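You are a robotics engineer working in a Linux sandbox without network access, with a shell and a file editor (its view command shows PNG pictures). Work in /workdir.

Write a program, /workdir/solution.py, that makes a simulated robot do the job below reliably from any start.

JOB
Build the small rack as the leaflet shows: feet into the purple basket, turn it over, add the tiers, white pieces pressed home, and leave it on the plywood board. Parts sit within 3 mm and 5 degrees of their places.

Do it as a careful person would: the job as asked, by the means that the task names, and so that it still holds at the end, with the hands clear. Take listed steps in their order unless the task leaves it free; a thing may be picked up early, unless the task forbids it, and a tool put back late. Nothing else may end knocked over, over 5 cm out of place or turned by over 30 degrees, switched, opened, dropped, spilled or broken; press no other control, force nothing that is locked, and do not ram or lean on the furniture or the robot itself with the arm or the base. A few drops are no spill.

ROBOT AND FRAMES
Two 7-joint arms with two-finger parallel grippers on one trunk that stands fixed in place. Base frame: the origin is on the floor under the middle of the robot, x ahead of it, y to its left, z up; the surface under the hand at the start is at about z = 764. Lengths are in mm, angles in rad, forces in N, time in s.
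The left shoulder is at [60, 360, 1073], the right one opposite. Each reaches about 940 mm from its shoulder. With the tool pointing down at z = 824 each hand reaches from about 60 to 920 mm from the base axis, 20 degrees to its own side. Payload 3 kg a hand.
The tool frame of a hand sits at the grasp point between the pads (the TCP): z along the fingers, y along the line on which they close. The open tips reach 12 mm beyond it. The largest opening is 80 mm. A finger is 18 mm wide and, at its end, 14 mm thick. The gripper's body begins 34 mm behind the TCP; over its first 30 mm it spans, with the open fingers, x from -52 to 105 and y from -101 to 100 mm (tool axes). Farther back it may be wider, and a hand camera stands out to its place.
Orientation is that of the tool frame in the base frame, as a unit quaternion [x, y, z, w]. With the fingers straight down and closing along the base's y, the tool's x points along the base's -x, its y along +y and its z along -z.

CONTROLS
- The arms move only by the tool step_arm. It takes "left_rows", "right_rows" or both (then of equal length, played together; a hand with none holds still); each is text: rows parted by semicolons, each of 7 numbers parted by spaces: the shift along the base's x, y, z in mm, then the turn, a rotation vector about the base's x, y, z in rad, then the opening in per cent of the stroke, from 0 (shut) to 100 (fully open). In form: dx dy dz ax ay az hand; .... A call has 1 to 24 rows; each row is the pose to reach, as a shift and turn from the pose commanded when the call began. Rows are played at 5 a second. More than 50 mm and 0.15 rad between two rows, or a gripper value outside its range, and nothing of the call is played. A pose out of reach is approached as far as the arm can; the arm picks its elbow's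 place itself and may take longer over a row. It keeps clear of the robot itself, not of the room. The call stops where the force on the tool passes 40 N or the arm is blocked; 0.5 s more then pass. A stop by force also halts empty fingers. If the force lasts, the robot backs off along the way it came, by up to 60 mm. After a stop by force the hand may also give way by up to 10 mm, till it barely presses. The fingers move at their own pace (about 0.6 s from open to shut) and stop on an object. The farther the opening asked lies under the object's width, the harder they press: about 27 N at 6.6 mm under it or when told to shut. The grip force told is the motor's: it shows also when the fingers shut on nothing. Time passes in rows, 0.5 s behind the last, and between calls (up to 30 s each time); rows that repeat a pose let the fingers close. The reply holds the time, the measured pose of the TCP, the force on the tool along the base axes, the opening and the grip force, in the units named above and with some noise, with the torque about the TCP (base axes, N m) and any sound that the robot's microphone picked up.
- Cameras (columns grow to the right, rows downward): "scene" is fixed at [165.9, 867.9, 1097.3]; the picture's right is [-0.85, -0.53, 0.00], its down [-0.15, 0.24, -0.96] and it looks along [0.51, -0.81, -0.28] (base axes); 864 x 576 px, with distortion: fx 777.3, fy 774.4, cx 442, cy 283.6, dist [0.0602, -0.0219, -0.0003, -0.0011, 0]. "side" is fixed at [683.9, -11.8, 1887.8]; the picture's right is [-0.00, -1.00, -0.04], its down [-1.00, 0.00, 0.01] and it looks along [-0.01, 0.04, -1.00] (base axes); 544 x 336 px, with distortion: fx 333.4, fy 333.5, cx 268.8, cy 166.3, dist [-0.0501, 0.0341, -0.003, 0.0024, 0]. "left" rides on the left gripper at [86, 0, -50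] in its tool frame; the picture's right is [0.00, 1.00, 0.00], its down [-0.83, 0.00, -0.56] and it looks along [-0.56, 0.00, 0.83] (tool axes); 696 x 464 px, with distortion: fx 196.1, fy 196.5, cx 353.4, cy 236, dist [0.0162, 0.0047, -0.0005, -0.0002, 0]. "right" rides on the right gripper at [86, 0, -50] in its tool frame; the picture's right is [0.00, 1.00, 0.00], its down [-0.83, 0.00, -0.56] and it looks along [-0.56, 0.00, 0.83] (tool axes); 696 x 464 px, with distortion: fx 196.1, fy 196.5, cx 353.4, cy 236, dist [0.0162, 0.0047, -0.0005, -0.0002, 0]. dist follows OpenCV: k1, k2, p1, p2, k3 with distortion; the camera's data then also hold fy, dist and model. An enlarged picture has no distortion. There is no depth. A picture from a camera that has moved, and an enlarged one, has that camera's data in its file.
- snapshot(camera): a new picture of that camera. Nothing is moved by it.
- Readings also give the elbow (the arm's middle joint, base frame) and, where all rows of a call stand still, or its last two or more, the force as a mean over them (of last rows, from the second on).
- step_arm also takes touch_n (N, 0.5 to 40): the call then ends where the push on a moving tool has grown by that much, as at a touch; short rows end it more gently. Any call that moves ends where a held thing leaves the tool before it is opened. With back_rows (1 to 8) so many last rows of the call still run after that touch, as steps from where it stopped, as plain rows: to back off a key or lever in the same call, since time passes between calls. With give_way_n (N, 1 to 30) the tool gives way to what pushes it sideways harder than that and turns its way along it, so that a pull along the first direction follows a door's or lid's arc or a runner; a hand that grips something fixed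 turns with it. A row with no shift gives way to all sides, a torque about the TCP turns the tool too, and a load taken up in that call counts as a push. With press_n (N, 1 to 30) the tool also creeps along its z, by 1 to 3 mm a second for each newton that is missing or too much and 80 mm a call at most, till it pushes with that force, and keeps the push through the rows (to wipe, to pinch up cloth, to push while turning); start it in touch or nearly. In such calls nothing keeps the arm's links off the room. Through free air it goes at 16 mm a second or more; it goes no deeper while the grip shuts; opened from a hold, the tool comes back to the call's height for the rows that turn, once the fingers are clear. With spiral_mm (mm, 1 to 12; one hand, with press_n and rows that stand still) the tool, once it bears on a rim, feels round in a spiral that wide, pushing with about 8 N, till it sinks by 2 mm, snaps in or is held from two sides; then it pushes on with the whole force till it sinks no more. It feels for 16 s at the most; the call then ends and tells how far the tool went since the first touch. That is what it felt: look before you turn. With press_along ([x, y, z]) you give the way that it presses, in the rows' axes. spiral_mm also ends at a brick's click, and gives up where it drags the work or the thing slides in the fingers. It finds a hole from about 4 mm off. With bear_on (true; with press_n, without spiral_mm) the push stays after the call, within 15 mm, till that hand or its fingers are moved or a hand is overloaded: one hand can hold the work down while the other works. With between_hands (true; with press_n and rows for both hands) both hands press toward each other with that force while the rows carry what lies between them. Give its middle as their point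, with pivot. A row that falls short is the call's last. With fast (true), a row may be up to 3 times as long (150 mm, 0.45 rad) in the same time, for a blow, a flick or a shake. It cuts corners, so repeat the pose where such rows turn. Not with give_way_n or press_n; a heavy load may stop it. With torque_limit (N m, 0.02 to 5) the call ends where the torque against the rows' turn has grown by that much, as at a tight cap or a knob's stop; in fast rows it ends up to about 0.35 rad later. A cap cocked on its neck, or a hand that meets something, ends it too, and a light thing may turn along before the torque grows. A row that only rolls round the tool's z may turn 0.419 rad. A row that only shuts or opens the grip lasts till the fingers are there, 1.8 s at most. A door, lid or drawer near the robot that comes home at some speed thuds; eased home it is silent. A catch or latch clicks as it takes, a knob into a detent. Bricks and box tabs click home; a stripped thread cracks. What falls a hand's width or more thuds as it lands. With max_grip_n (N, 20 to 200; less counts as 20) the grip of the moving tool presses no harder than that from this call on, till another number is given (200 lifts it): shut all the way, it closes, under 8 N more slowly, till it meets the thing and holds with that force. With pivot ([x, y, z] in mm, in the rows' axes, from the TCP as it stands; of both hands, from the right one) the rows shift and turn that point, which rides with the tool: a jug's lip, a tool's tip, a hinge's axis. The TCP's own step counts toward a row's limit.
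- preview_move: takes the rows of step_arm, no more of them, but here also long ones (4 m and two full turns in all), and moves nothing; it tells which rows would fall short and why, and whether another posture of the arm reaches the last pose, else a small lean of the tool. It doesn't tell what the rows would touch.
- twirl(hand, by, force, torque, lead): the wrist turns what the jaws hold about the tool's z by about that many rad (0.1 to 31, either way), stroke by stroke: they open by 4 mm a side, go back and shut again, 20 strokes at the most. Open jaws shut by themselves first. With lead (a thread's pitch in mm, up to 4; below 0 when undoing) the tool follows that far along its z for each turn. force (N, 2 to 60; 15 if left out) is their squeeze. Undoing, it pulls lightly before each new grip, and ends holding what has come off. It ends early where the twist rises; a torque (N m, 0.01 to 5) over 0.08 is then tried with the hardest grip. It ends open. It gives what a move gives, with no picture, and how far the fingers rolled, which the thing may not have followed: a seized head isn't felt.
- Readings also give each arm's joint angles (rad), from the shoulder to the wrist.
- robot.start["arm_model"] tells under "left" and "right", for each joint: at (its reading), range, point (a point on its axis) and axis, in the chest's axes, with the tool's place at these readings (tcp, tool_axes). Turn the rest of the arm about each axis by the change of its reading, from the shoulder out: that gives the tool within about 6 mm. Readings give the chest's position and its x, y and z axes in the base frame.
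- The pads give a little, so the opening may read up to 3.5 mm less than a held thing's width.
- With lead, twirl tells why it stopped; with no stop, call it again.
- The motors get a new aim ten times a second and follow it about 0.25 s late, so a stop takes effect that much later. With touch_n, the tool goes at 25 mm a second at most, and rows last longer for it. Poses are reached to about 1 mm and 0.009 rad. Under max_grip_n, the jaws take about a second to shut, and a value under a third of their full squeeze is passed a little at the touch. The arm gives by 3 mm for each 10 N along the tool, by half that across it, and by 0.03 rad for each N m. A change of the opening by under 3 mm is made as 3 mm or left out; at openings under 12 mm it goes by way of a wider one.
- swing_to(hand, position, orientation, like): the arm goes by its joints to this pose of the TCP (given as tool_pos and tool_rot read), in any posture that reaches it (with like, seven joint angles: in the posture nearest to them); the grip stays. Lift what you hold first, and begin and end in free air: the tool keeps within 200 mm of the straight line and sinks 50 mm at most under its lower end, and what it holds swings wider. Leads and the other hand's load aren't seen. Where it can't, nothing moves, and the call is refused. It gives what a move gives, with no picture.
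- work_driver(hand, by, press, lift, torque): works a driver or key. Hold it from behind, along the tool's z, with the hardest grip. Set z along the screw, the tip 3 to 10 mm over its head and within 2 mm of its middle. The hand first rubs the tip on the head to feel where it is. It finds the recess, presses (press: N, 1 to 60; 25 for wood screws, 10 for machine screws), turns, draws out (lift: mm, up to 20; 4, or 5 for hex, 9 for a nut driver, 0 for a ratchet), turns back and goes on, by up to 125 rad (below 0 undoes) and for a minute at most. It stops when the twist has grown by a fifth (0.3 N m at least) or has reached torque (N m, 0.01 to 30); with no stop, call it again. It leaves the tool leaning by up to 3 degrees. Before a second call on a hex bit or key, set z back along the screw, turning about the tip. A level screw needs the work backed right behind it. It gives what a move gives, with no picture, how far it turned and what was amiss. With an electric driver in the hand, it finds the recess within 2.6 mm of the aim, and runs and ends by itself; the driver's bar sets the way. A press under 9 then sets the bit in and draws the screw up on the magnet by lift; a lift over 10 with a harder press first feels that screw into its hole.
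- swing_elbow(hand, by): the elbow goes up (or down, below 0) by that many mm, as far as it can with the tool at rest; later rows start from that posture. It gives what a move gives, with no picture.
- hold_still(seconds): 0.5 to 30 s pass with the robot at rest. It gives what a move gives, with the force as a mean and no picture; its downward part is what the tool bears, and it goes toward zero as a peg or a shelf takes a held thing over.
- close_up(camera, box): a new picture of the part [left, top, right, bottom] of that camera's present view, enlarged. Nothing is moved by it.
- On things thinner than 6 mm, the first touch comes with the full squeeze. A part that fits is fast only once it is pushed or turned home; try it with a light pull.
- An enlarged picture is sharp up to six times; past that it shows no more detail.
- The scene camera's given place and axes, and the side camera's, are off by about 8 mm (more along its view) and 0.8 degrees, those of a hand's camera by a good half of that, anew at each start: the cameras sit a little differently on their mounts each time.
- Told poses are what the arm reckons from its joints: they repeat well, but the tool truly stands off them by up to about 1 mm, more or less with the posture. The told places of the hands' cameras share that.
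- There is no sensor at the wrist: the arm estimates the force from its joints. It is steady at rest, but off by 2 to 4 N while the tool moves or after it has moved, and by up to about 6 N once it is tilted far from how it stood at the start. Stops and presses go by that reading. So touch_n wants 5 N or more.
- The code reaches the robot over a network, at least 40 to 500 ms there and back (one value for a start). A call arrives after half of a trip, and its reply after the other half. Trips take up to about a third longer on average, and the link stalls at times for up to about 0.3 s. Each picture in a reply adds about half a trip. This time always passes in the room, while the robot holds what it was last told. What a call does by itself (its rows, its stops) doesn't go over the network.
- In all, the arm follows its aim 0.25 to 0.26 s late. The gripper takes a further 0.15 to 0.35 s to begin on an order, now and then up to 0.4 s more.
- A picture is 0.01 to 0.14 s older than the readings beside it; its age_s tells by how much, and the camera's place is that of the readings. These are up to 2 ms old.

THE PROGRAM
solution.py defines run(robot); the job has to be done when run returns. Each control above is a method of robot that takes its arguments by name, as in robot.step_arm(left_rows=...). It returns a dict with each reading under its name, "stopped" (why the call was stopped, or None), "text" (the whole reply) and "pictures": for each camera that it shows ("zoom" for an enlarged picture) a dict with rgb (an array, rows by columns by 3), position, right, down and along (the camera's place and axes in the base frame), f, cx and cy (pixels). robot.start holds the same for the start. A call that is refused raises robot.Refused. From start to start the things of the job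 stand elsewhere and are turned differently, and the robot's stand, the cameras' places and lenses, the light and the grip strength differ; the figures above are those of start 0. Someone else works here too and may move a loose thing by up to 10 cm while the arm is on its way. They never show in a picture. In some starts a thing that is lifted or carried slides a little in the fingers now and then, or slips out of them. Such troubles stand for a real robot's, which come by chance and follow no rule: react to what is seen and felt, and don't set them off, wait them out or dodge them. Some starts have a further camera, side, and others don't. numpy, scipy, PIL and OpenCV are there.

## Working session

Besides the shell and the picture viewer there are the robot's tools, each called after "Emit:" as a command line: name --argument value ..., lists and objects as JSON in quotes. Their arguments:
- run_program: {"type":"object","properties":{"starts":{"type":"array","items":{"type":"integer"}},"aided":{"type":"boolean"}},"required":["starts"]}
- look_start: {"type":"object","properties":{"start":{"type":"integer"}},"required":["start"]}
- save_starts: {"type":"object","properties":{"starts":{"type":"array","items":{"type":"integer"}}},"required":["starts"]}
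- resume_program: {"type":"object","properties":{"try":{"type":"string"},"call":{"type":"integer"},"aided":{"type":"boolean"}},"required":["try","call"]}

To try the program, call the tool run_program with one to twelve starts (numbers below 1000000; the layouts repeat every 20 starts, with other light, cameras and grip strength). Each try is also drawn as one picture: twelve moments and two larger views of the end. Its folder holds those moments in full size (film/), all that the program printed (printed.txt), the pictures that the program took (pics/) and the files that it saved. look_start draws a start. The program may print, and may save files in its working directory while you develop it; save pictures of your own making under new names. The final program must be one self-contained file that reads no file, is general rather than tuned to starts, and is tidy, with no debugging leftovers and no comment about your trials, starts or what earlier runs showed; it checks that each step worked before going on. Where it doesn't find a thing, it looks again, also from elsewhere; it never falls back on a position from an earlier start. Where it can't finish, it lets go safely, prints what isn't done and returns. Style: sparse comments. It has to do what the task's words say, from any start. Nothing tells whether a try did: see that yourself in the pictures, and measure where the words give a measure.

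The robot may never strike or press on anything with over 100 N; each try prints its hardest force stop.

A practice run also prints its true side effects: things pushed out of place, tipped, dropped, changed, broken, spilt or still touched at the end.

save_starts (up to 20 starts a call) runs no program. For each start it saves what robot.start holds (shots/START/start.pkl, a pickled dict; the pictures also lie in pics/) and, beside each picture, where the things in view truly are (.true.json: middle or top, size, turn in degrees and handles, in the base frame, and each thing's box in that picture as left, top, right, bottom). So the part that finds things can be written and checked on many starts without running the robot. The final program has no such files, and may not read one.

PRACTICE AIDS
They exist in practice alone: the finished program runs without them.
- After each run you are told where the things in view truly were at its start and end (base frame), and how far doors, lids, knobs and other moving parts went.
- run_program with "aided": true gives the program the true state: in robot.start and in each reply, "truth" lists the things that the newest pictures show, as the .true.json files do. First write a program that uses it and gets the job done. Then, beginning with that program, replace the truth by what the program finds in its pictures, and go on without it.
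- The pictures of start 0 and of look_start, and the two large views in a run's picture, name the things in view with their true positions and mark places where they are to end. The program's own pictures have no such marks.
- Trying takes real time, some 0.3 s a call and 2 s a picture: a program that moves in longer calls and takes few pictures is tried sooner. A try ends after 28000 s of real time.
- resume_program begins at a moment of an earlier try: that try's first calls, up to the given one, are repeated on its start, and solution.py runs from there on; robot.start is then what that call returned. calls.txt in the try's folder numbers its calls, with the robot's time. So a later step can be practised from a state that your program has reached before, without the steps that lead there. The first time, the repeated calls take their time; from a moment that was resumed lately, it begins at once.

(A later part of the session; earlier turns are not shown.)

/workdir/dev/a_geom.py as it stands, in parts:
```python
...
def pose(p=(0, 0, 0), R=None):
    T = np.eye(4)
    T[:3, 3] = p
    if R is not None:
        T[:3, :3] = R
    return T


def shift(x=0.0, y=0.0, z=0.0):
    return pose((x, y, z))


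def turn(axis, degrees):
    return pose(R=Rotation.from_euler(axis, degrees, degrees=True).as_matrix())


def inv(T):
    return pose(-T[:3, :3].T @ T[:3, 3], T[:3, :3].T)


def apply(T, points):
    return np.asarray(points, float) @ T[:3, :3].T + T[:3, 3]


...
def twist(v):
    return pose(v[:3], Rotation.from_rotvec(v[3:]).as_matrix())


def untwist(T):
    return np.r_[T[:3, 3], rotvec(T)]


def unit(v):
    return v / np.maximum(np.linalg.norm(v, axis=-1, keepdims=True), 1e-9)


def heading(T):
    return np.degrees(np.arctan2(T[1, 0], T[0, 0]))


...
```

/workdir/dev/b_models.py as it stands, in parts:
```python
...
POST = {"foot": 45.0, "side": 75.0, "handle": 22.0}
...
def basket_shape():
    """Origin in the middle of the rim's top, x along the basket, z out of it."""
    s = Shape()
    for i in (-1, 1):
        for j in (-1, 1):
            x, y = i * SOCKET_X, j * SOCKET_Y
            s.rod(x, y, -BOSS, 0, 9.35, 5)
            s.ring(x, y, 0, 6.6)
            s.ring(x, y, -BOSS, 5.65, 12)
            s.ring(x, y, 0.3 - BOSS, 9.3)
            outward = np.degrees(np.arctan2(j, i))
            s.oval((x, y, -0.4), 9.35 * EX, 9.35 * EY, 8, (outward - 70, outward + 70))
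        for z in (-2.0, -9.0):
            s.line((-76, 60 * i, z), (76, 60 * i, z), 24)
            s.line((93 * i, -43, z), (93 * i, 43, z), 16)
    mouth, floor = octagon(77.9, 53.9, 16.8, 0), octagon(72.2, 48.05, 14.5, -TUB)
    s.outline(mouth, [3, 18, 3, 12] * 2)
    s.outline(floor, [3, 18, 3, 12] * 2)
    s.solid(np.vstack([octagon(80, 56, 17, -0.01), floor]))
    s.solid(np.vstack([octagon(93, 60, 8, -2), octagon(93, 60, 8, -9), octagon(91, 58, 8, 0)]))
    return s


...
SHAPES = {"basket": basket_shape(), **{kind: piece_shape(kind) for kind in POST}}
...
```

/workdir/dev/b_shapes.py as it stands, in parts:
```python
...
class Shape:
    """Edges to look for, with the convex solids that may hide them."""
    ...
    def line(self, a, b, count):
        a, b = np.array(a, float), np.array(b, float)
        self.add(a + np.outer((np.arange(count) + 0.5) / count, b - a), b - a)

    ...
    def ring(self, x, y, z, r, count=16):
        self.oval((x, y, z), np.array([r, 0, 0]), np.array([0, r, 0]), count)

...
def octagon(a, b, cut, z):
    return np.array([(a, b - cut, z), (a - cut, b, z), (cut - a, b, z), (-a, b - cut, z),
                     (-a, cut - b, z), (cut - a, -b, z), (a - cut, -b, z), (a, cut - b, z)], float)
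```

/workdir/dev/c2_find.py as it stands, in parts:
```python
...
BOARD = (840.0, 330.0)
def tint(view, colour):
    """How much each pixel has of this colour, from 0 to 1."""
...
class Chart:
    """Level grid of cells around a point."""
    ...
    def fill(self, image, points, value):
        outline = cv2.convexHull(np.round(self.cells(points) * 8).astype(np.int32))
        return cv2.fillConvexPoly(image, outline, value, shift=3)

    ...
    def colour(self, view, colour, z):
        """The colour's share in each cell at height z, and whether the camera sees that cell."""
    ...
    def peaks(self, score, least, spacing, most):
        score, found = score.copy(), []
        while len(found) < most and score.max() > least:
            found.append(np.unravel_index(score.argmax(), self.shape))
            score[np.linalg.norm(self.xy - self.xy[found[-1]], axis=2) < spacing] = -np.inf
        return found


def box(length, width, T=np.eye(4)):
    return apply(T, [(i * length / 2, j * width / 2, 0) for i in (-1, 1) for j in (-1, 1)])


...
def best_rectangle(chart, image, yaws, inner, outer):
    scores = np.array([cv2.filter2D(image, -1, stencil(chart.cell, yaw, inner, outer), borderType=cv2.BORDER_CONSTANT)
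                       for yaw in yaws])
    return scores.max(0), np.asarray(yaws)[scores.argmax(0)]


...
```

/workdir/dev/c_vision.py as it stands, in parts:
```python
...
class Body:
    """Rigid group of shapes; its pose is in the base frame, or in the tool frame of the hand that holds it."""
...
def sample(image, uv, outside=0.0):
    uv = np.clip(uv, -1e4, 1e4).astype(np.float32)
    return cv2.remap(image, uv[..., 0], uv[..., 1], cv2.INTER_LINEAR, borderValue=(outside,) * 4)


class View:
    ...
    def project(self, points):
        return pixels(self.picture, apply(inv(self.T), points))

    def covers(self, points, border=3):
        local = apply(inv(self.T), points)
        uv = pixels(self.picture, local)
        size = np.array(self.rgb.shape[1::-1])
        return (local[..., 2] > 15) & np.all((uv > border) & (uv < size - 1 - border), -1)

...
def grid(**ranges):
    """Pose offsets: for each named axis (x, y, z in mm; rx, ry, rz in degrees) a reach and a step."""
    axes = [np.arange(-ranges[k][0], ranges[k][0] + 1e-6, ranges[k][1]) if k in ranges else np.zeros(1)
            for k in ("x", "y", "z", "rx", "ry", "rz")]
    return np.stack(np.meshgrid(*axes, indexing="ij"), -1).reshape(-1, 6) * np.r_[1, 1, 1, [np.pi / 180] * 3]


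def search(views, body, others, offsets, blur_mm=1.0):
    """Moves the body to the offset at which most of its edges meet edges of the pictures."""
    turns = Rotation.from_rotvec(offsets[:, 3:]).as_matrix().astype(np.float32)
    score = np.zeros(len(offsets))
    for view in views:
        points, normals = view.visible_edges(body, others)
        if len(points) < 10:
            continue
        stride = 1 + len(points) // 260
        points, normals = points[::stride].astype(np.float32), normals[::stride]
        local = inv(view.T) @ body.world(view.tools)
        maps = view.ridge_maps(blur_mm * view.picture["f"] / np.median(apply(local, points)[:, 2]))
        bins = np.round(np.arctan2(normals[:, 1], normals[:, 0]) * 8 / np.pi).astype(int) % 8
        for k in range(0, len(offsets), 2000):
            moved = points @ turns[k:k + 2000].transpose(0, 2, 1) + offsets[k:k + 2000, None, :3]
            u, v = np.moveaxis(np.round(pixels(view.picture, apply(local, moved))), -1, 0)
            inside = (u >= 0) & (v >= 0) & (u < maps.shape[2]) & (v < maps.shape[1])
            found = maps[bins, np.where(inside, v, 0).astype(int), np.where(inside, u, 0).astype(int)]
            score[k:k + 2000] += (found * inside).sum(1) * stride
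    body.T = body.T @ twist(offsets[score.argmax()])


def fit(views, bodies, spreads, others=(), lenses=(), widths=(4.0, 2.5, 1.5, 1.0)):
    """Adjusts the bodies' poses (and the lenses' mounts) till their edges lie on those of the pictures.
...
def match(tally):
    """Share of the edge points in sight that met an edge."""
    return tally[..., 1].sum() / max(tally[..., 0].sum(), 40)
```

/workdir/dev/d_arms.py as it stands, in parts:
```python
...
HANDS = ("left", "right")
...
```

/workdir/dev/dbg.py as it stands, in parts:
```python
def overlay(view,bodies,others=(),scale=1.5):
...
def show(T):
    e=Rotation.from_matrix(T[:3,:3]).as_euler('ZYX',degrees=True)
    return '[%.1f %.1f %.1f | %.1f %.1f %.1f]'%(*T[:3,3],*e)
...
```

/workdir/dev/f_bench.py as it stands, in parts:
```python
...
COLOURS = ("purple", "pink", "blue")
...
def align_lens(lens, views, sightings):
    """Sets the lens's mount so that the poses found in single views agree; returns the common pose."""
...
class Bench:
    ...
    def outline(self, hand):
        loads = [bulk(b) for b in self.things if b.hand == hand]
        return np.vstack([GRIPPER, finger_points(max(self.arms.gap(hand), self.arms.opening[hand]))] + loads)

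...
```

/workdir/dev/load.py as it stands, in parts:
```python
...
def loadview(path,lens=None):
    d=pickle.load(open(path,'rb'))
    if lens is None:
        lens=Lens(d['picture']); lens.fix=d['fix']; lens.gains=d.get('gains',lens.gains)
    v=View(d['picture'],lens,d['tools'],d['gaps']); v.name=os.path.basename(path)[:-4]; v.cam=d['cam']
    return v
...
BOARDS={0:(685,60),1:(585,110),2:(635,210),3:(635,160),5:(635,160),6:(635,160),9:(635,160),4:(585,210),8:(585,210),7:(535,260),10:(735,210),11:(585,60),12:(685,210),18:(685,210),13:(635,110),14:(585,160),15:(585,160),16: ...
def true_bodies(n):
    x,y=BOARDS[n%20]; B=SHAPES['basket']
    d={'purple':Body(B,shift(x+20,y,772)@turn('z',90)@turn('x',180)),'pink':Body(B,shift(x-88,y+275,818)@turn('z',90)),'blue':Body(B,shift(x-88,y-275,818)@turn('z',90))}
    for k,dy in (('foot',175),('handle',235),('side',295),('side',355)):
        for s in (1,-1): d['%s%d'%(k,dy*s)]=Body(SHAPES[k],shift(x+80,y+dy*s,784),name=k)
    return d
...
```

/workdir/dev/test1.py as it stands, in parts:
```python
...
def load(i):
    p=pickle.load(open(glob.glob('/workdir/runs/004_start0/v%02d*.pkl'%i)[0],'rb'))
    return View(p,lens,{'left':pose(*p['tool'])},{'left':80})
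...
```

View /workdir/tmp/m.png

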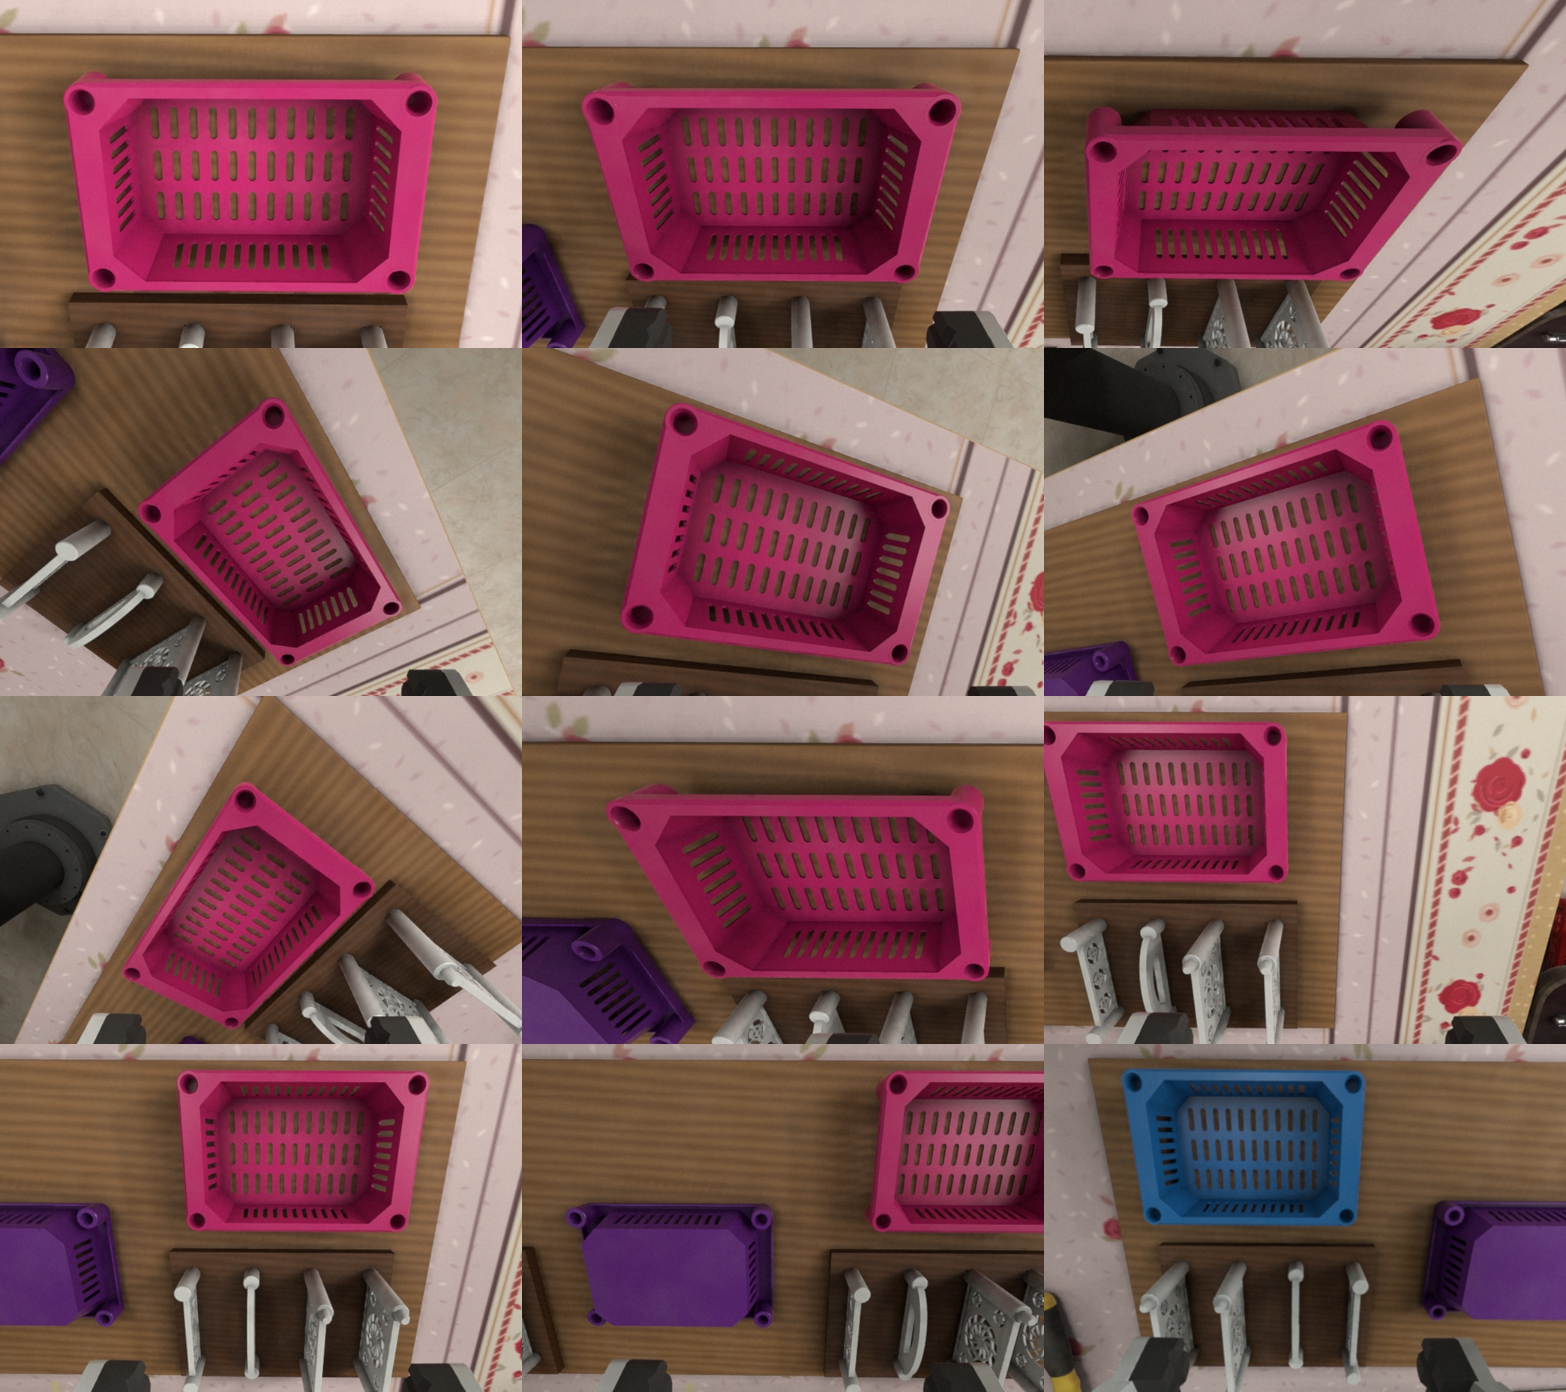

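```bash
cd /workdir; cat > tmp/t.py <<'E'
exec(open('/workdir/dev/load.py').read())
for n in (27,30,28):
    tb=true_bodies(n)
    for h,k in (('left','pink'),('right','blue')):
        fs=sorted(glob.glob('/workdir/runs/009_start%d/v*_%s.pkl'%(n,h)))[1:]
        v0=loadview(fs[0]); lens=v0.lens; vs=[loadview(f,lens) for f in fs]
        T=shift(5,-6,0)@tb[k].T; S=[]; sh=[]; t0=time.time()
        for v in vs[:8]:
            b=Body(SHAPES['basket'],T)
            search([v],b,[],grid(x=(12,2),y=(12,2),z=(9,3),rz=(3,1.5)),1.5)
            sh.append(match(fit([v],[b],[(5,5,6,1,1,2)],widths=(6,4,2.5,1.5,1)))); S.append(b.T); T=S[0]
        b=Body(SHAPES['basket'],align_lens(lens,vs[:8],S)); f0=untwist(lens.fix); T0=b.T
        b.T=pose(b.T[:3,3])@turn('z',heading(b.T))
        ta=fit(vs[:8],[b],[(5,5,5,.05,.05,2)],lenses=[lens],widths=(2.5,1.5,1,1))
        f1=untwist(lens.fix); F1=lens.fix
        print(n,h,np.round(sh,2),'t%.1f'%(time.time()-t0),show(inv(tb[k].T)@T0),show(inv(tb[k].T)@b.T),(ta[0,:,1]/ta[0,:,0]).round(2))
        bs=[Body(q.members,q.T) for q in tb.values()]
        ta=fit(vs,bs,[(.02,.02,.02,.01,.01,.01)]*len(bs),lenses=[lens],widths=(2.5,1.5,1,1)); f2=untwist(lens.fix)
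        sc=np.r_[1,1,1,1e3,1e3,1e3]; print('     ',(f0*sc).round(1),(f1*sc).round(1),(f2*sc).round(1),'err@tcp',(apply(F1,[0,34,90])-apply(lens.fix,[0,34,90])).round(2))
        pickle.dump(F1,open('/workdir/tmp/fix_%d_%s.pkl'%(n,h),'wb'))
E
python tmp/t.py
```

```text
27 left [0.78 0.75 0.75 0.76 0.86 0.71 0.45 0.62] t1.0 [0.8 -0.7 0.7 | -0.0 -0.0 -0.1] [-0.2 -0.3 0.3 | 0.0 -0.0 0.1] [0.76 0.72 0.63 0.79 0.79 0.7  0.72 0.62]
      [-3.5 -2.3  0.9  4.1 -5.9 -6.1] [-3.8 -2.1  0.9  7.7 -8.2 -7.5] [-4.  -2.8  0.9  5.7 -6.8 -7. ] err@tcp [0.07 0.49 0.06]
27 right [0.67 0.68 0.74 0.53 0.8  0.65 0.56 0.59] t0.9 [-0.2 -0.4 0.4 | 0.0 -0.0 0.1] [-0.8 0.5 -0.0 | -0.0 0.0 0.0] [0.67 0.65 0.73 0.77 0.75 0.51 0.6  0.56]
      [ 0.1  2.2 -8.6 -0.4  5.8 -4.5] [-0.6  1.2 -9.3  0.   6.  -4.6] [-0.2  1.4 -9.3 -1.2  7.5 -4.6] err@tcp [-0.51 -0.27 -0.  ]
30 left [0.82 0.75 0.74 0.85 0.9  0.77 0.75 0.62] t0.9 [-0.2 -0.4 0.3 | -0.0 0.0 -0.1] [-0.3 -0.4 0.3 | -0.0 0.1 -0.0] [0.81 0.75 0.74 0.85 0.9  0.78 0.78 0.63]
      [-0.2  2.3  5.4 -1.1  0.8  3.6] [-0.2  2.6  5.4  0.2  0.4  4. ] [ 0.1  2.1  5.5 -0.6  0.8  3.8] err@tcp [-0.33  0.46 -0.1 ]
30 right [0.74 0.69 0.74 0.82 0.79 0.67 0.43 0.6 ] t0.8 [1.4 -0.5 0.7 | -0.0 -0.0 -0.1] [1.0 -0.4 0.5 | -0.1 0.1 0.0] [0.72 0.69 0.74 0.81 0.8  0.65 0.69 0.59]
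      [1.6 0.3 0.6 0.6 4.4 8.7] [1.6 0.7 0.5 3.  2.8 9.5] [0.4 0.  0.8 2.3 4.1 9.1] err@tcp [ 1.06  0.61 -0.35]
28 left [0.78 0.75 0.78 0.79 0.85 0.76 0.76 0.61] t0.9 [0.9 -0.4 -0.1 | 0.1 0.0 -0.1] [0.8 -0.4 -0.2 | 0.1 -0.0 0.0] [0.77 0.69 0.75 0.74 0.83 0.75 0.73 0.6 ]
      [ 0.3  1.1 -2.1 13.2 -1.5 19.6] [ 0.3  1.7 -2.1 15.7 -1.7 20.3] [-0.5  1.3 -2.5 15.1 -1.6 21.4] err@tcp [0.77 0.31 0.47]
28 right [0.72 0.7  0.74 0.61 0.82 0.7  0.53 0.62] t0.9 [1.1 -0.9 0.8 | 0.0 -0.0 -0.2] [1.2 -0.7 0.6 | 0.0 -0.0 -0.0] [0.72 0.69 0.73 0.83 0.82 0.7  0.66 0.6 ]
      [-2.8 -0.3  3.4 -2.4 -4.7 -1. ] [-2.7  0.4  3.3  2.  -4.6 -1.3] [-3.9 -0.1  3.6  3.3 -4.3 -0.9] err@tcp [ 1.19  0.67 -0.39]
```

```bash
cd /workdir; cat > tmp/t.py <<'E'
exec(open('/workdir/dev/load.py').read())
ims=[]
for n,h,k in ((27,'left','pink'),(30,'right','blue')):
    tb=true_bodies(n)
    v=loadview(sorted(glob.glob('/workdir/runs/009_start%d/v*_%s.pkl'%(n,h)))[7])
    b=Body(SHAPES['basket'],shift(5,-6,0)@tb[k].T)
    search([v],b,[],grid(x=(12,2),y=(12,2),z=(9,3),rz=(3,1.5)),1.5); print(show(b.T))
    print(match(fit([v],[b],[(5,5,6,1,1,2)],widths=(6,4,2.5,1.5,1))),show(b.T)); ims.append(overlay(v,[b],scale=1.2))
    v.lens.fix=pickle.load(open('/workdir/tmp/fix_%d_%s.pkl'%(n,h),'rb'))
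    b=Body(SHAPES['basket'],tb[k].T); print(match(fit([v],[b],[(5,5,6,1,1,2)],widths=(1.5,1))),show(v.told@inv(v.T)@b.T)); ims.append(overlay(v,[b],scale=1.2))
cv2.imwrite('tmp/m.png',np.vstack([np.hstack(ims[:2]),np.hstack(ims[2:])]))
E
python tmp/t.py
```

```text
[452.0 537.0 824.0 | 90.0 0.0 0.0]
0.4735202492211838 [452.1 537.2 823.7 | 89.7 -0.2 0.1]
0.7320872274143302 [453.5 535.2 820.6 | 89.9 -0.0 -0.6]
[644.0 -65.0 821.0 | 90.0 0.0 0.0]
0.5943396226415094 [645.3 -64.9 819.6 | 90.4 0.1 0.3]
0.6792452830188679 [645.4 -65.0 819.5 | 90.4 0.1 0.4]
```

View /workdir/tmp/m.png

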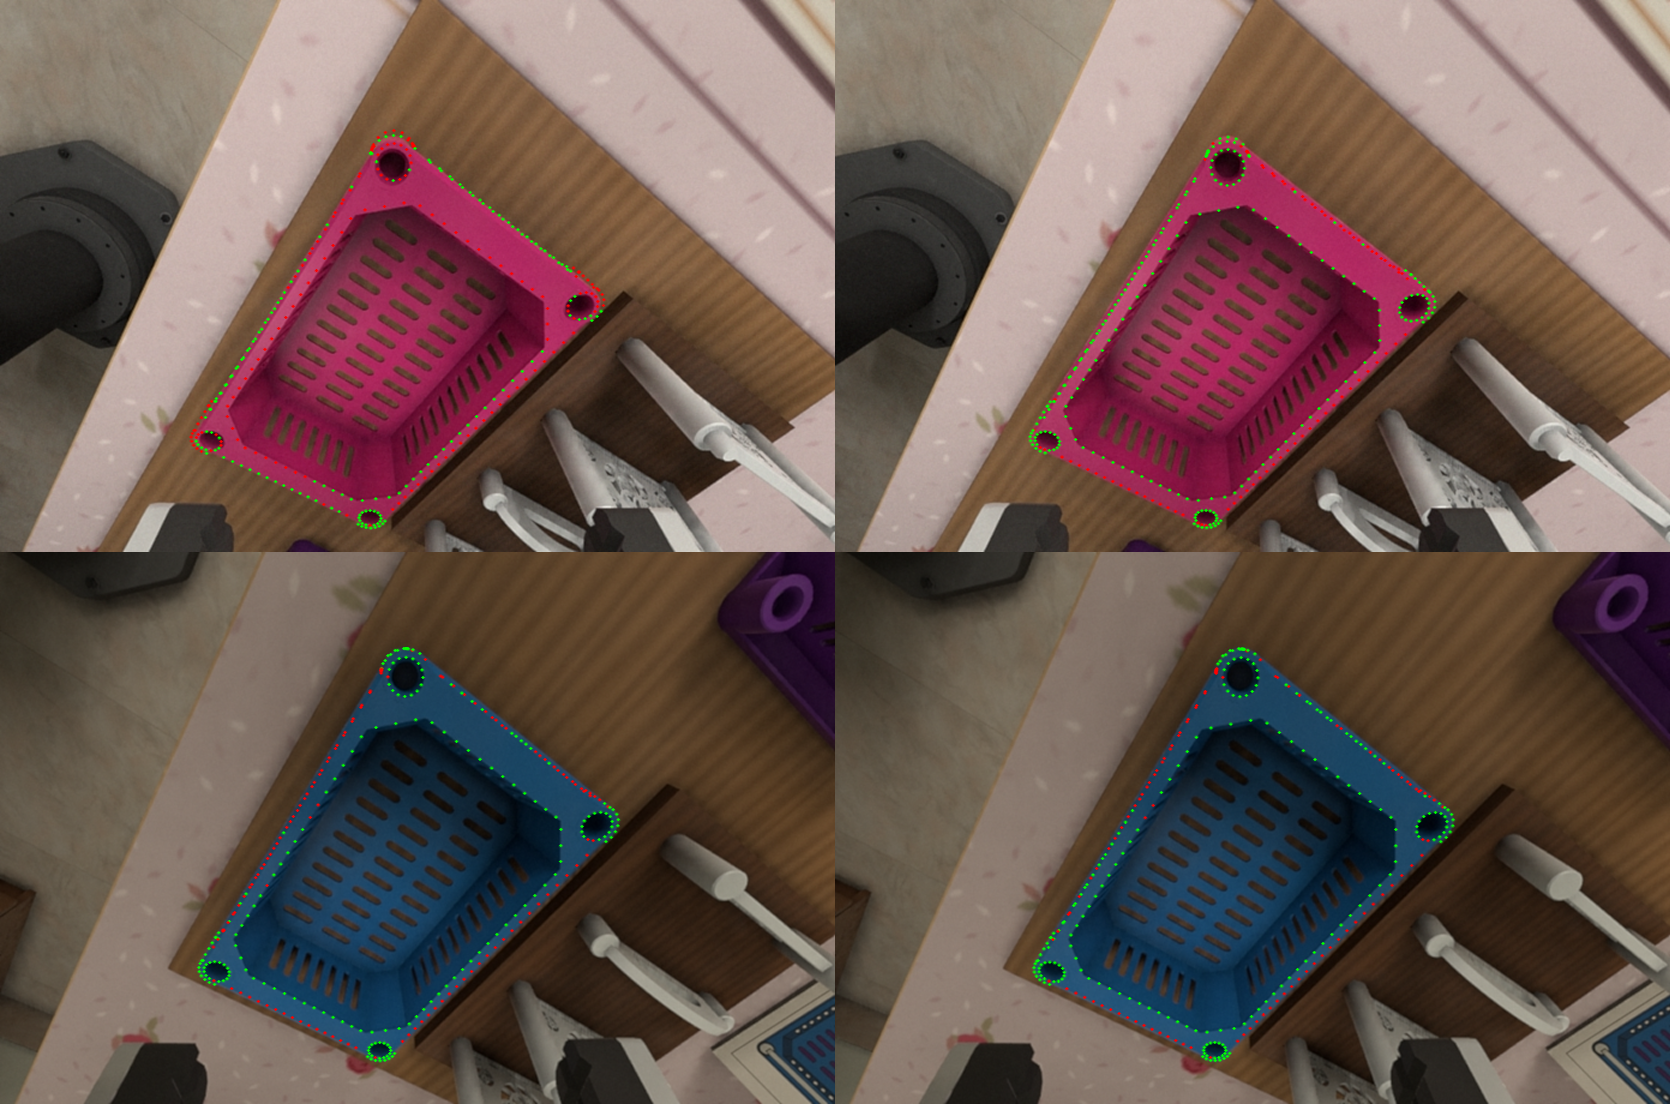

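```bash
cd /workdir; cat > tmp/t.py <<'E'
exec(open('/workdir/dev/load.py').read())
from collections import defaultdict
R=defaultdict(list)
s=Shape()
for i in(-1,1):
    for j in(-1,1): s.ring(85*i,52*j,0,6.6,24)
s.outline(octagon(77.9,53.9,16.8,0),[3,18,3,12]*2)
for n in (27,30,28):
    tb=true_bodies(n)
    for h,k in (('left','pink'),('right','blue')):
        fs=sorted(glob.glob('/workdir/runs/009_start%d/v*_%s.pkl'%(n,h)))[1:9]
        for f in fs:
            v=loadview(f); v.lens.fix=pickle.load(open('/workdir/tmp/fix_%d_%s.pkl'%(n,h),'rb'))
            b=Body(s,tb[k].T); m=match(fit([v],[b],[(2,2,2,.3,.3,1)],widths=(2.5,1.5,1,1)))
            eye=apply(inv(b.T),v.eye); M=tint(v,k)
            for ax,half,L in ((1,60,50),(0,93,25)):
                for sg in(-1,1):
                    u=np.arange(-5,22,.05); res=[]
                    for t in np.linspace(-L,L,9):
                        P=np.zeros((len(u),3)); P[:,ax]=sg*(half+u); P[:,1-ax]=t; P[:,2]=-4
                        W=apply(b.T,P)
                        if not v.covers(W).all(): continue
                        c=sample(v.features,v.project(W)[None])[0][:,1:]
                        g=np.linalg.norm(c[10:]-c[:-10],axis=1); res.append(u[5:-5][g.argmax()])
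                    if len(res)<5: continue
                    e=np.array([sg*eye[ax],eye[2]]); p=np.array([half+np.median(res),-4]); d=unit(p-e); nrm=np.array([-d[1],d[0]])
                    if nrm[0]<0: nrm=-nrm
                    ang=np.degrees(np.arctan2(nrm[1],nrm[0])); sup=nrm@(p-[half,0])
                    mod=max(nrm@q for q in ([0,-2],[0,-9],[-2,0]))
                    R[ax].append((ang,sup,sup-mod))
for ax in R:
    r=np.array(R[ax]); print('axis',ax)
    for lo in range(-40,60,8):
        q=r[(r[:,0]>=lo)&(r[:,0]<lo+8)]
        if len(q): print(lo,len(q),np.median(q,0).round(2),q[:,2].std().round(2))
E
python tmp/t.py; python - <<'E'
exec(open('/workdir/dev/load.py').read())
v=loadview('/workdir/runs/009_start28/v007_left.pkl'); w=loadview('/workdir/runs/009_start28/v008_left.pkl')
cv2.imwrite('/workdir/tmp/m.png',np.hstack([cv2.resize(v.picture['rgb'][60:260,30:330,::-1],None,fx=3,fy=3,interpolation=cv2.INTER_CUBIC),cv2.resize(w.picture['rgb'][40:240,150:450,::-1],None,fx=3,fy=3,interpolation=cv2.INTER_CUBIC)]))
E
```

```text
axis 1
-40 6 [-32.71  14.63   9.79] 0.09
-24 6 [-20.26   5.21   2.1 ] 0.08
-16 11 [-13.41   4.     1.92] 0.06
-8 12 [-1.    1.92  1.68] 5.22
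0 2 [1.12 1.77 1.81] 0.06
8 11 [13.    1.21  1.66] 0.08
16 9 [20.67  0.95  1.64] 0.13
24 2 [24.74  0.73  1.57] 0.06
32 19 [33.91  0.56  1.66] 0.15
40 12 [45.02  0.17  1.57] 0.13
48 1 [55.6   0.4   1.53] 0.0
56 5 [56.6   0.38  1.48] 0.14
axis 0
-8 12 [-2.69  2.31  1.88] 0.2
0 22 [3.05 1.59 1.71] 0.11
8 2 [14.62  1.22  1.72] 0.05
16 11 [18.3   0.94  1.55] 0.06
24 11 [30.5   0.44  1.45] 0.1
32 4 [37.19  0.27  1.39] 0.13
40 27 [44.18 -0.09  1.31] 0.22
48 6 [49.18 -0.36  0.95] 0.14
```

View /workdir/tmp/m.png

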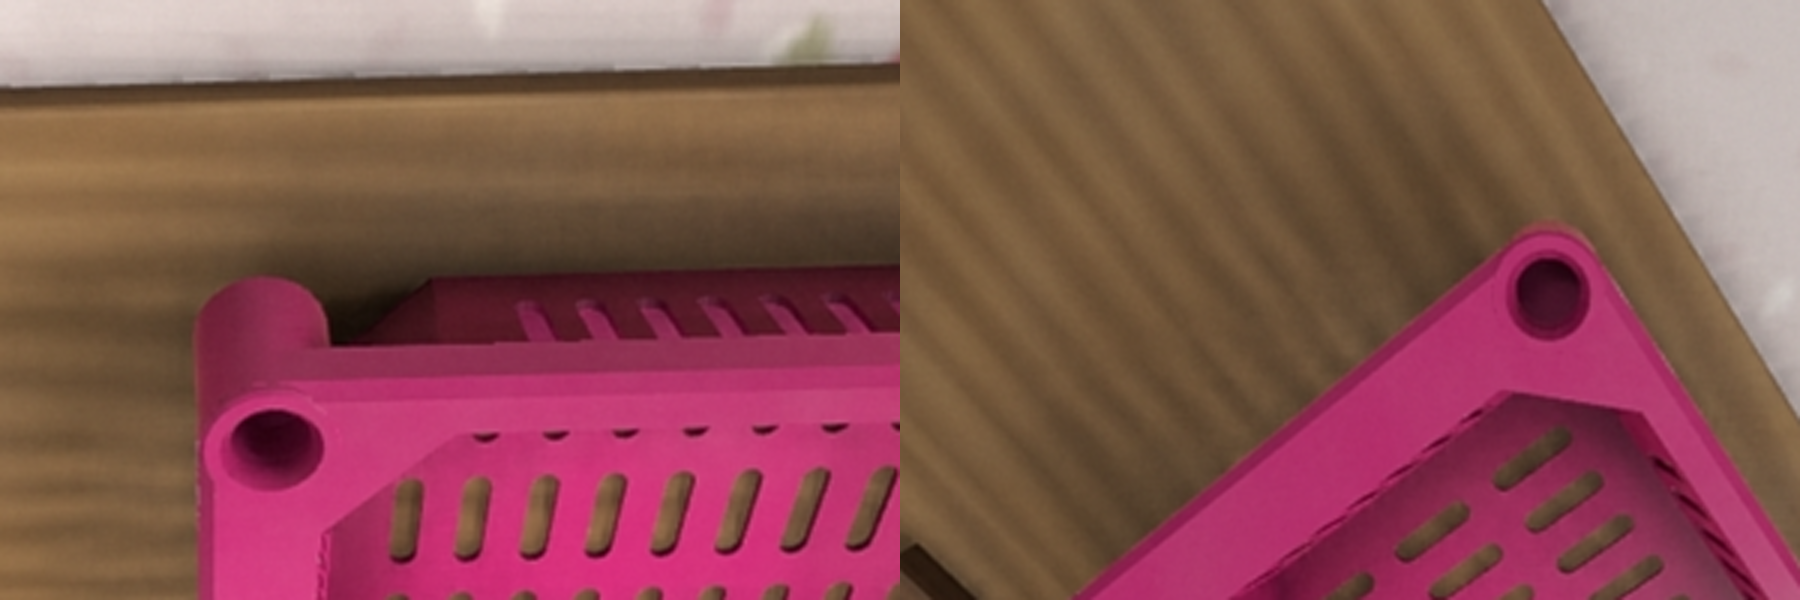

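```bash
cd /workdir; python - <<'E'
p='/workdir/dev/b_models.py'; s=open(p).read()
s=s.replace('''        for z in (-2.0, -9.0):
            s.line((-76, 60 * i, z), (76, 60 * i, z), 24)
            s.line((93 * i, -43, z), (93 * i, 43, z), 16)''','''        for z in (-1.6, -10.0):
            s.line((-76, 61.55 * i, z), (76, 61.55 * i, z), 22)
            s.line((94.55 * i, -43, z), (94.55 * i, 43, z), 14)''')
s=s.replace("octagon(93, 60, 8, -2), octagon(93, 60, 8, -9), octagon(91, 58, 8, 0)","octagon(94.5, 61.5, 8, -1.6), octagon(94.5, 61.5, 8, -10), octagon(91.5, 58.5, 8, 0)")
open(p,'w').write(s)
p='/workdir/dev/c_vision.py'; s=open(p).read()
s=s.replace('''"""Moves the body to the offset at which most of its edges meet edges of the pictures."""''','''"""The few distinct offset poses at which most of the body's edges meet edges of the pictures."""''')
s=s.replace('''    body.T = body.T @ twist(offsets[score.argmax()])
''','''    poses = []
    while len(poses) < count and score.max() > -np.inf:
        best = offsets[score.argmax()]
        poses.append(body.T @ twist(best))
        score[np.linalg.norm((offsets - best) * np.r_[1, 1, 1, 60, 60, 60], axis=1) < 3.1 * blur_mm] = -np.inf
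    return poses
''').replace("def search(views, body, others, offsets, blur_mm=1.0):","def search(views, body, others, offsets, blur_mm, count):")
s+='''

def locate(views, body, others, offsets, spread, blur_mm=1.0, count=3):
    """Sets the body to the best of the fits that begin at likely offsets; returns its match."""
    trials = []
    for body.T in [body.T] + search(views, body, others, offsets, blur_mm, count):
        trials.append((match(fit(views, [body], [spread], others)), body.T))
    share, body.T = max(trials, key=lambda trial: trial[0])
    return share
'''
open(p,'w').write(s)
E
cat > tmp/t.py <<'E'
exec(open('/workdir/dev/load.py').read())
for n in (27,30,28):
    tb=true_bodies(n)
    for h,k in (('left','pink'),('right','blue')):
        fs=sorted(glob.glob('/workdir/runs/009_start%d/v*_%s.pkl'%(n,h)))[1:]
        v0=loadview(fs[0]); lens=v0.lens; vs=[loadview(f,lens) for f in fs]
        T=shift(5,-6,0)@tb[k].T; S=[]; sh=[]; t0=time.time()
        for v in vs[:8]:
            b=Body(SHAPES['basket'],T)
            sh.append(locate([v],b,[],grid(x=(12,2),y=(12,2),z=(9,3),rz=(3,1.5)),(5,5,6,1,1,2),1.5)); S.append(b.T); T=S[0]
        b=Body(SHAPES['basket'],align_lens(lens,vs[:8],S)); f0=untwist(lens.fix); T0=b.T
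        b.T=pose(b.T[:3,3])@turn('z',heading(b.T))
        ta=fit(vs[:8],[b],[(5,5,5,.05,.05,2)],lenses=[lens],widths=(2.5,1.5,1,1))
        f1=untwist(lens.fix); F1=lens.fix
        print(n,h,np.round(sh,2),'t%.1f'%(time.time()-t0),show(inv(tb[k].T)@T0),show(inv(tb[k].T)@b.T),(ta[0,:,1]/ta[0,:,0]).round(2))
        pickle.dump(F1,open('/workdir/tmp/fix_%d_%s.pkl'%(n,h),'wb'))
        b=Body(SHAPES['basket'],shift(3,3,0)@tb['purple'].T); m=locate(vs[-1:],b,[],grid(x=(8,2),y=(8,2),rz=(3,1.5)),(5,5,2,.3,.3,2),1.5); print('     purple',round(m,2),show(inv(tb['purple'].T)@b.T))
E
python tmp/t.py
```

```text
27 left [0.96 0.98 0.94 0.95 0.99 0.98 0.95 0.94] t1.3 [-0.2 -0.2 0.4 | -0.0 -0.1 -0.0] [-0.2 -0.2 0.1 | -0.0 0.0 0.0] [0.95 0.98 0.67 0.95 0.92 0.97 0.94 0.93]
     purple 0.9 [-0.3 0.1 0.2 | -0.0 0.0 0.0]
27 right [0.96 0.96 0.96 0.95 0.98 0.96 0.95 0.91] t1.2 [-0.7 0.3 0.2 | 0.0 -0.0 0.0] [-0.8 0.4 0.1 | -0.0 0.0 0.0] [0.96 0.94 0.89 0.95 0.97 0.73 0.9  0.88]
     purple 0.9 [-1.6 -0.2 0.4 | 0.1 -0.1 -0.0]
30 left [0.93 0.98 0.95 0.96 1.   0.99 0.99 0.94] t1.3 [-0.3 -0.4 0.2 | -0.0 0.1 -0.1] [-0.4 -0.4 0.3 | -0.1 0.1 -0.0] [0.91 0.99 0.91 0.96 0.99 0.99 0.97 0.94]
     purple 0.97 [-0.5 -0.0 -0.4 | 0.0 0.0 0.0]
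30 right [0.92 0.98 0.93 0.93 0.95 0.91 0.93 0.94] t1.2 [0.9 -0.5 0.6 | -0.0 0.0 -0.1] [0.8 -0.5 0.5 | -0.1 0.1 -0.0] [0.9  0.97 0.91 0.94 0.95 0.89 0.86 0.86]
     purple 0.86 [1.0 1.4 0.9 | 0.0 0.1 0.0]
28 left [0.96 1.   0.97 0.96 0.97 0.98 0.97 0.98] t1.2 [0.7 -0.4 -0.3 | 0.1 0.1 -0.1] [0.7 -0.5 -0.2 | 0.1 -0.0 -0.0] [0.95 0.96 0.95 0.95 0.98 0.98 0.96 0.93]
     purple 0.93 [0.7 0.6 0.2 | -0.1 0.0 0.1]
28 right [0.98 0.98 0.95 0.95 0.99 0.98 0.96 0.93] t1.4 [1.2 -0.6 0.5 | -0.0 0.0 -0.1] [1.1 -0.7 0.5 | 0.0 -0.0 -0.0] [0.98 0.96 0.93 0.96 0.98 0.98 0.95 0.93]
     purple 0.92 [0.7 1.2 -0.6 | -0.0 0.0 -0.0]
```

```bash
cd /workdir; cat >> dev/c2_find.py <<'E'


def find_standing(views, board, z):
    """Poses of the thin white upright things on the board, clearest first."""
    chart = Chart(board[:3, 3], np.abs(box(*BOARD, pose(R=board[:3, :3]))[:, :2]).max(0), 2.0)
    share, seen = np.moveaxis(np.array([chart.colour(view, "white", z + 5) for view in views]), 1, 0)
    white = np.where(seen > 0, share, 1).min(0) * (seen.sum(0) > 0)
    white *= chart.fill(np.zeros(chart.shape, np.float32), box(*np.subtract(BOARD, 16), board), 1.0)
    score, yaw = best_rectangle(chart, white, np.arange(0, 180, 3), (116, 6), (132, 44))
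    KEEP(white=white, score=score)
    return [(shift(*chart.xy[peak], z) @ turn("z", yaw[peak]), score[peak]) for peak in chart.peaks(score, 0.2, 40, 14)]
E
echo 'KEPT={}
def KEEP(**k): KEPT.update(k)' >> dev/dbg.py
cat > tmp/t.py <<'E'
exec(open('/workdir/dev/load.py').read())
ims=[]
for n in (27,30,28):
    tb=true_bodies(n); vs=[]
    for h in HANDS:
        fs=sorted(glob.glob('/workdir/runs/009_start%d/v*_%s.pkl'%(n,h)))
        for f in fs[-3:]:
            v=loadview(f); v.lens.fix=pickle.load(open('/workdir/tmp/fix_%d_%s.pkl'%(n,h),'rb')); vs.append(v)
    B=shift(*BOARDS[n%20],772)@turn('z',90); t0=time.time()
    c=find_standing(vs,B,784); print(n,'t%.1f'%(time.time()-t0),[round(float(s),2) for _,s in c])
    ims.append(np.hstack([KEPT['white'].T,KEPT['score'].T]))
    others=[tb[k] for k in COLOURS]; found=[]
    for T,s in c:
        sh={}
        for k in POST:
            b=Body(SHAPES[k],T); sh[k]=(locate(vs,b,others,grid(x=(8,2),y=(3,1.5),rz=(3,1.5)),(4,3,1.5,1,.5,2),1.5,1),b)
        k=max(sh,key=lambda k:sh[k][0]); t=min(tb.values(),key=lambda q:np.linalg.norm(q.T[:3,3]-T[:3,3]))
        print('   ',t.name,k,{q:round(float(sh[q][0]),2) for q in sh},(T[:3,3]-t.T[:3,3]).round(0),(sh[k][1].T[:3,3]-t.T[:3,3]).round(1))
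    print('t%.1f'%(time.time()-t0))
cv2.imwrite('tmp/m.png',cv2.resize((np.vstack(ims).clip(0,1)*255).astype(np.uint8),None,fx=1.6,fy=1.6))
E
python tmp/t.py
```

```text
27 t0.4 [0.93, 0.93, 0.93, 0.93, 0.93, 0.92, 0.91, 0.89, 0.88, 0.88, 0.87, 0.85, 0.85, 0.78]
    foot side {'foot': 0.34, 'side': 0.41, 'handle': 0.32} [74. 75.  0.] [73.7 68.1 -0.4]
     side {'foot': 0.35, 'side': 0.35, 'handle': 0.29} [134. -28.  12.] [133.6 -18.1  11.9]
     side {'foot': 0.32, 'side': 0.35, 'handle': 0.34} [134.  48.  12.] [133.4  43.1  11.9]
    foot handle {'foot': 0.34, 'side': 0.37, 'handle': 0.38} [ 74. -75.   0.] [ 73.2 -70.8  -0.5]
    foot side {'foot': 0.39, 'side': 0.43, 'handle': 0.39} [ 74. -15.   0.] [ 73.3 -13.3   0.5]
    foot side {'foot': 0.32, 'side': 0.39, 'handle': 0.25} [74. 15.  0.] [73.8 18.  -0.1]
    side side {'foot': 0.4, 'side': 0.46, 'handle': 0.36} [74.  1.  0.] [73.1 -2.3  0.9]
    handle foot {'foot': 0.44, 'side': 0.43, 'handle': 0.36} [ 74. -17.   0.] [ 74.  -18.1   0.3]
    handle foot {'foot': 0.34, 'side': 0.33, 'handle': 0.33} [74. 13.  0.] [73.1  6.5  0.7]
    side foot {'foot': 0.46, 'side': 0.45, 'handle': 0.41} [74. 19.  0.] [74.4 12.1 -0.8]
    handle foot {'foot': 0.43, 'side': 0.42, 'handle': 0.42} [74. 23.  0.] [74.4 16.6 -0.7]
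    side foot {'foot': 0.37, 'side': 0.34, 'handle': 0.31} [ 74. -19.   0.] [73.5 -8.9  0.4]
    handle side {'foot': 0.35, 'side': 0.41, 'handle': 0.34} [ 74. -27.   0.] [ 74.4 -19.7  -0.2]
    side side {'foot': 0.45, 'side': 0.47, 'handle': 0.44} [74. -1.  0.] [72.7  3.6  0.6]
t4.3
30 t0.4 [0.94, 0.94, 0.94, 0.93, 0.93, 0.92, 0.91, 0.91, 0.91, 0.91, 0.91, 0.9, 0.89, 0.89]
    foot foot {'foot': 0.51, 'side': 0.51, 'handle': 0.41} [ 74. -75.   0.] [ 74.4 -82.   -0.7]
    foot side {'foot': 0.43, 'side': 0.44, 'handle': 0.43} [ 74. -15.   0.] [ 73.  -23.1   1.3]
    side foot {'foot': 0.5, 'side': 0.49, 'handle': 0.43} [74.  1.  0.] [75.4  1.4 -0.9]
     handle {'foot': 0.37, 'side': 0.36, 'handle': 0.38} [134.  42.  12.] [132.8  38.   11.8]
    foot side {'foot': 0.38, 'side': 0.41, 'handle': 0.39} [74. 15.  0.] [73.5 14.7  0.7]
    handle foot {'foot': 0.58, 'side': 0.49, 'handle': 0.52} [ 74. -15.   0.] [73.9 -8.5  1.4]
    foot side {'foot': 0.32, 'side': 0.34, 'handle': 0.3} [74. 91.  0.] [71.9 80.8 -0.1]
    side foot {'foot': 0.57, 'side': 0.57, 'handle': 0.49} [74. 11.  0.] [77.1 13.  -2.1]
    handle foot {'foot': 0.48, 'side': 0.42, 'handle': 0.41} [74. 25.  0.] [75.6 16.1 -0.5]
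    side side {'foot': 0.42, 'side': 0.43, 'handle': 0.4} [ 74. -15.   0.] [ 74.8 -12.7   0.1]
     handle {'foot': 0.39, 'side': 0.38, 'handle': 0.41} [134.   2.  12.] [133.6   1.9  10.9]
    handle side {'foot': 0.43, 'side': 0.45, 'handle': 0.43} [74. 15.  0.] [74.   6.2  0.8]
    side side {'foot': 0.57, 'side': 0.57, 'handle': 0.52} [74. -9.  0.] [ 76.4 -10.1  -1. ]
     handle {'foot': 0.31, 'side': 0.3, 'handle': 0.33} [134. -44.  12.] [133.8 -46.4  12.2]
t4.2
28 t0.4 [0.96, 0.96, 0.95, 0.95, 0.95, 0.91, 0.9, 0.89, 0.88, 0.87, 0.86, 0.84, 0.84, 0.81]
    foot side {'foot': 0.45, 'side': 0.5, 'handle': 0.38} [74. 83.  0.] [75.8 82.1 -0.4]
     side {'foot': 0.41, 'side': 0.41, 'handle': 0.38} [134. -40.  12.] [134.9 -39.9  11.9]
     side {'foot': 0.34, 'side': 0.36, 'handle': 0.35} [134.  46.  12.] [134.   41.8  12.3]
     handle {'foot': 0.43, 'side': 0.44, 'handle': 0.45} [134.   0.  12.] [134.1  -1.7  12.3]
    foot side {'foot': 0.39, 'side': 0.41, 'handle': 0.39} [ 74. -83.   0.] [ 74.5 -80.7  -0.4]
    foot side {'foot': 0.47, 'side': 0.5, 'handle': 0.48} [74. 43.  0.] [77.1 44.4 -1.6]
    foot handle {'foot': 0.38, 'side': 0.38, 'handle': 0.39} [ 74. -27.   0.] [ 74.5 -30.8  -0.6]
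    side side {'foot': 0.42, 'side': 0.44, 'handle': 0.39} [74. 13.  0.] [74.9 14.6 -0.4]
    handle foot {'foot': 0.5, 'side': 0.5, 'handle': 0.39} [74. 17.  0.] [75.8  8.1 -1.1]
    side foot {'foot': 0.49, 'side': 0.46, 'handle': 0.45} [74. -1.  0.] [74.2 -2.2  0.2]
    handle side {'foot': 0.44, 'side': 0.46, 'handle': 0.4} [ 74. -23.   0.] [ 73.6 -23.8   1.3]
    side foot {'foot': 0.5, 'side': 0.47, 'handle': 0.4} [74.  1.  0.] [74.4  0.9  2. ]
    foot foot {'foot': 0.44, 'side': 0.44, 'handle': 0.41} [74.  3.  0.] [74.9 -1.1  1.5]
    handle foot {'foot': 0.41, 'side': 0.4, 'handle': 0.38} [74. 15.  0.] [77.6 13.6 -1. ]
t4.2
```

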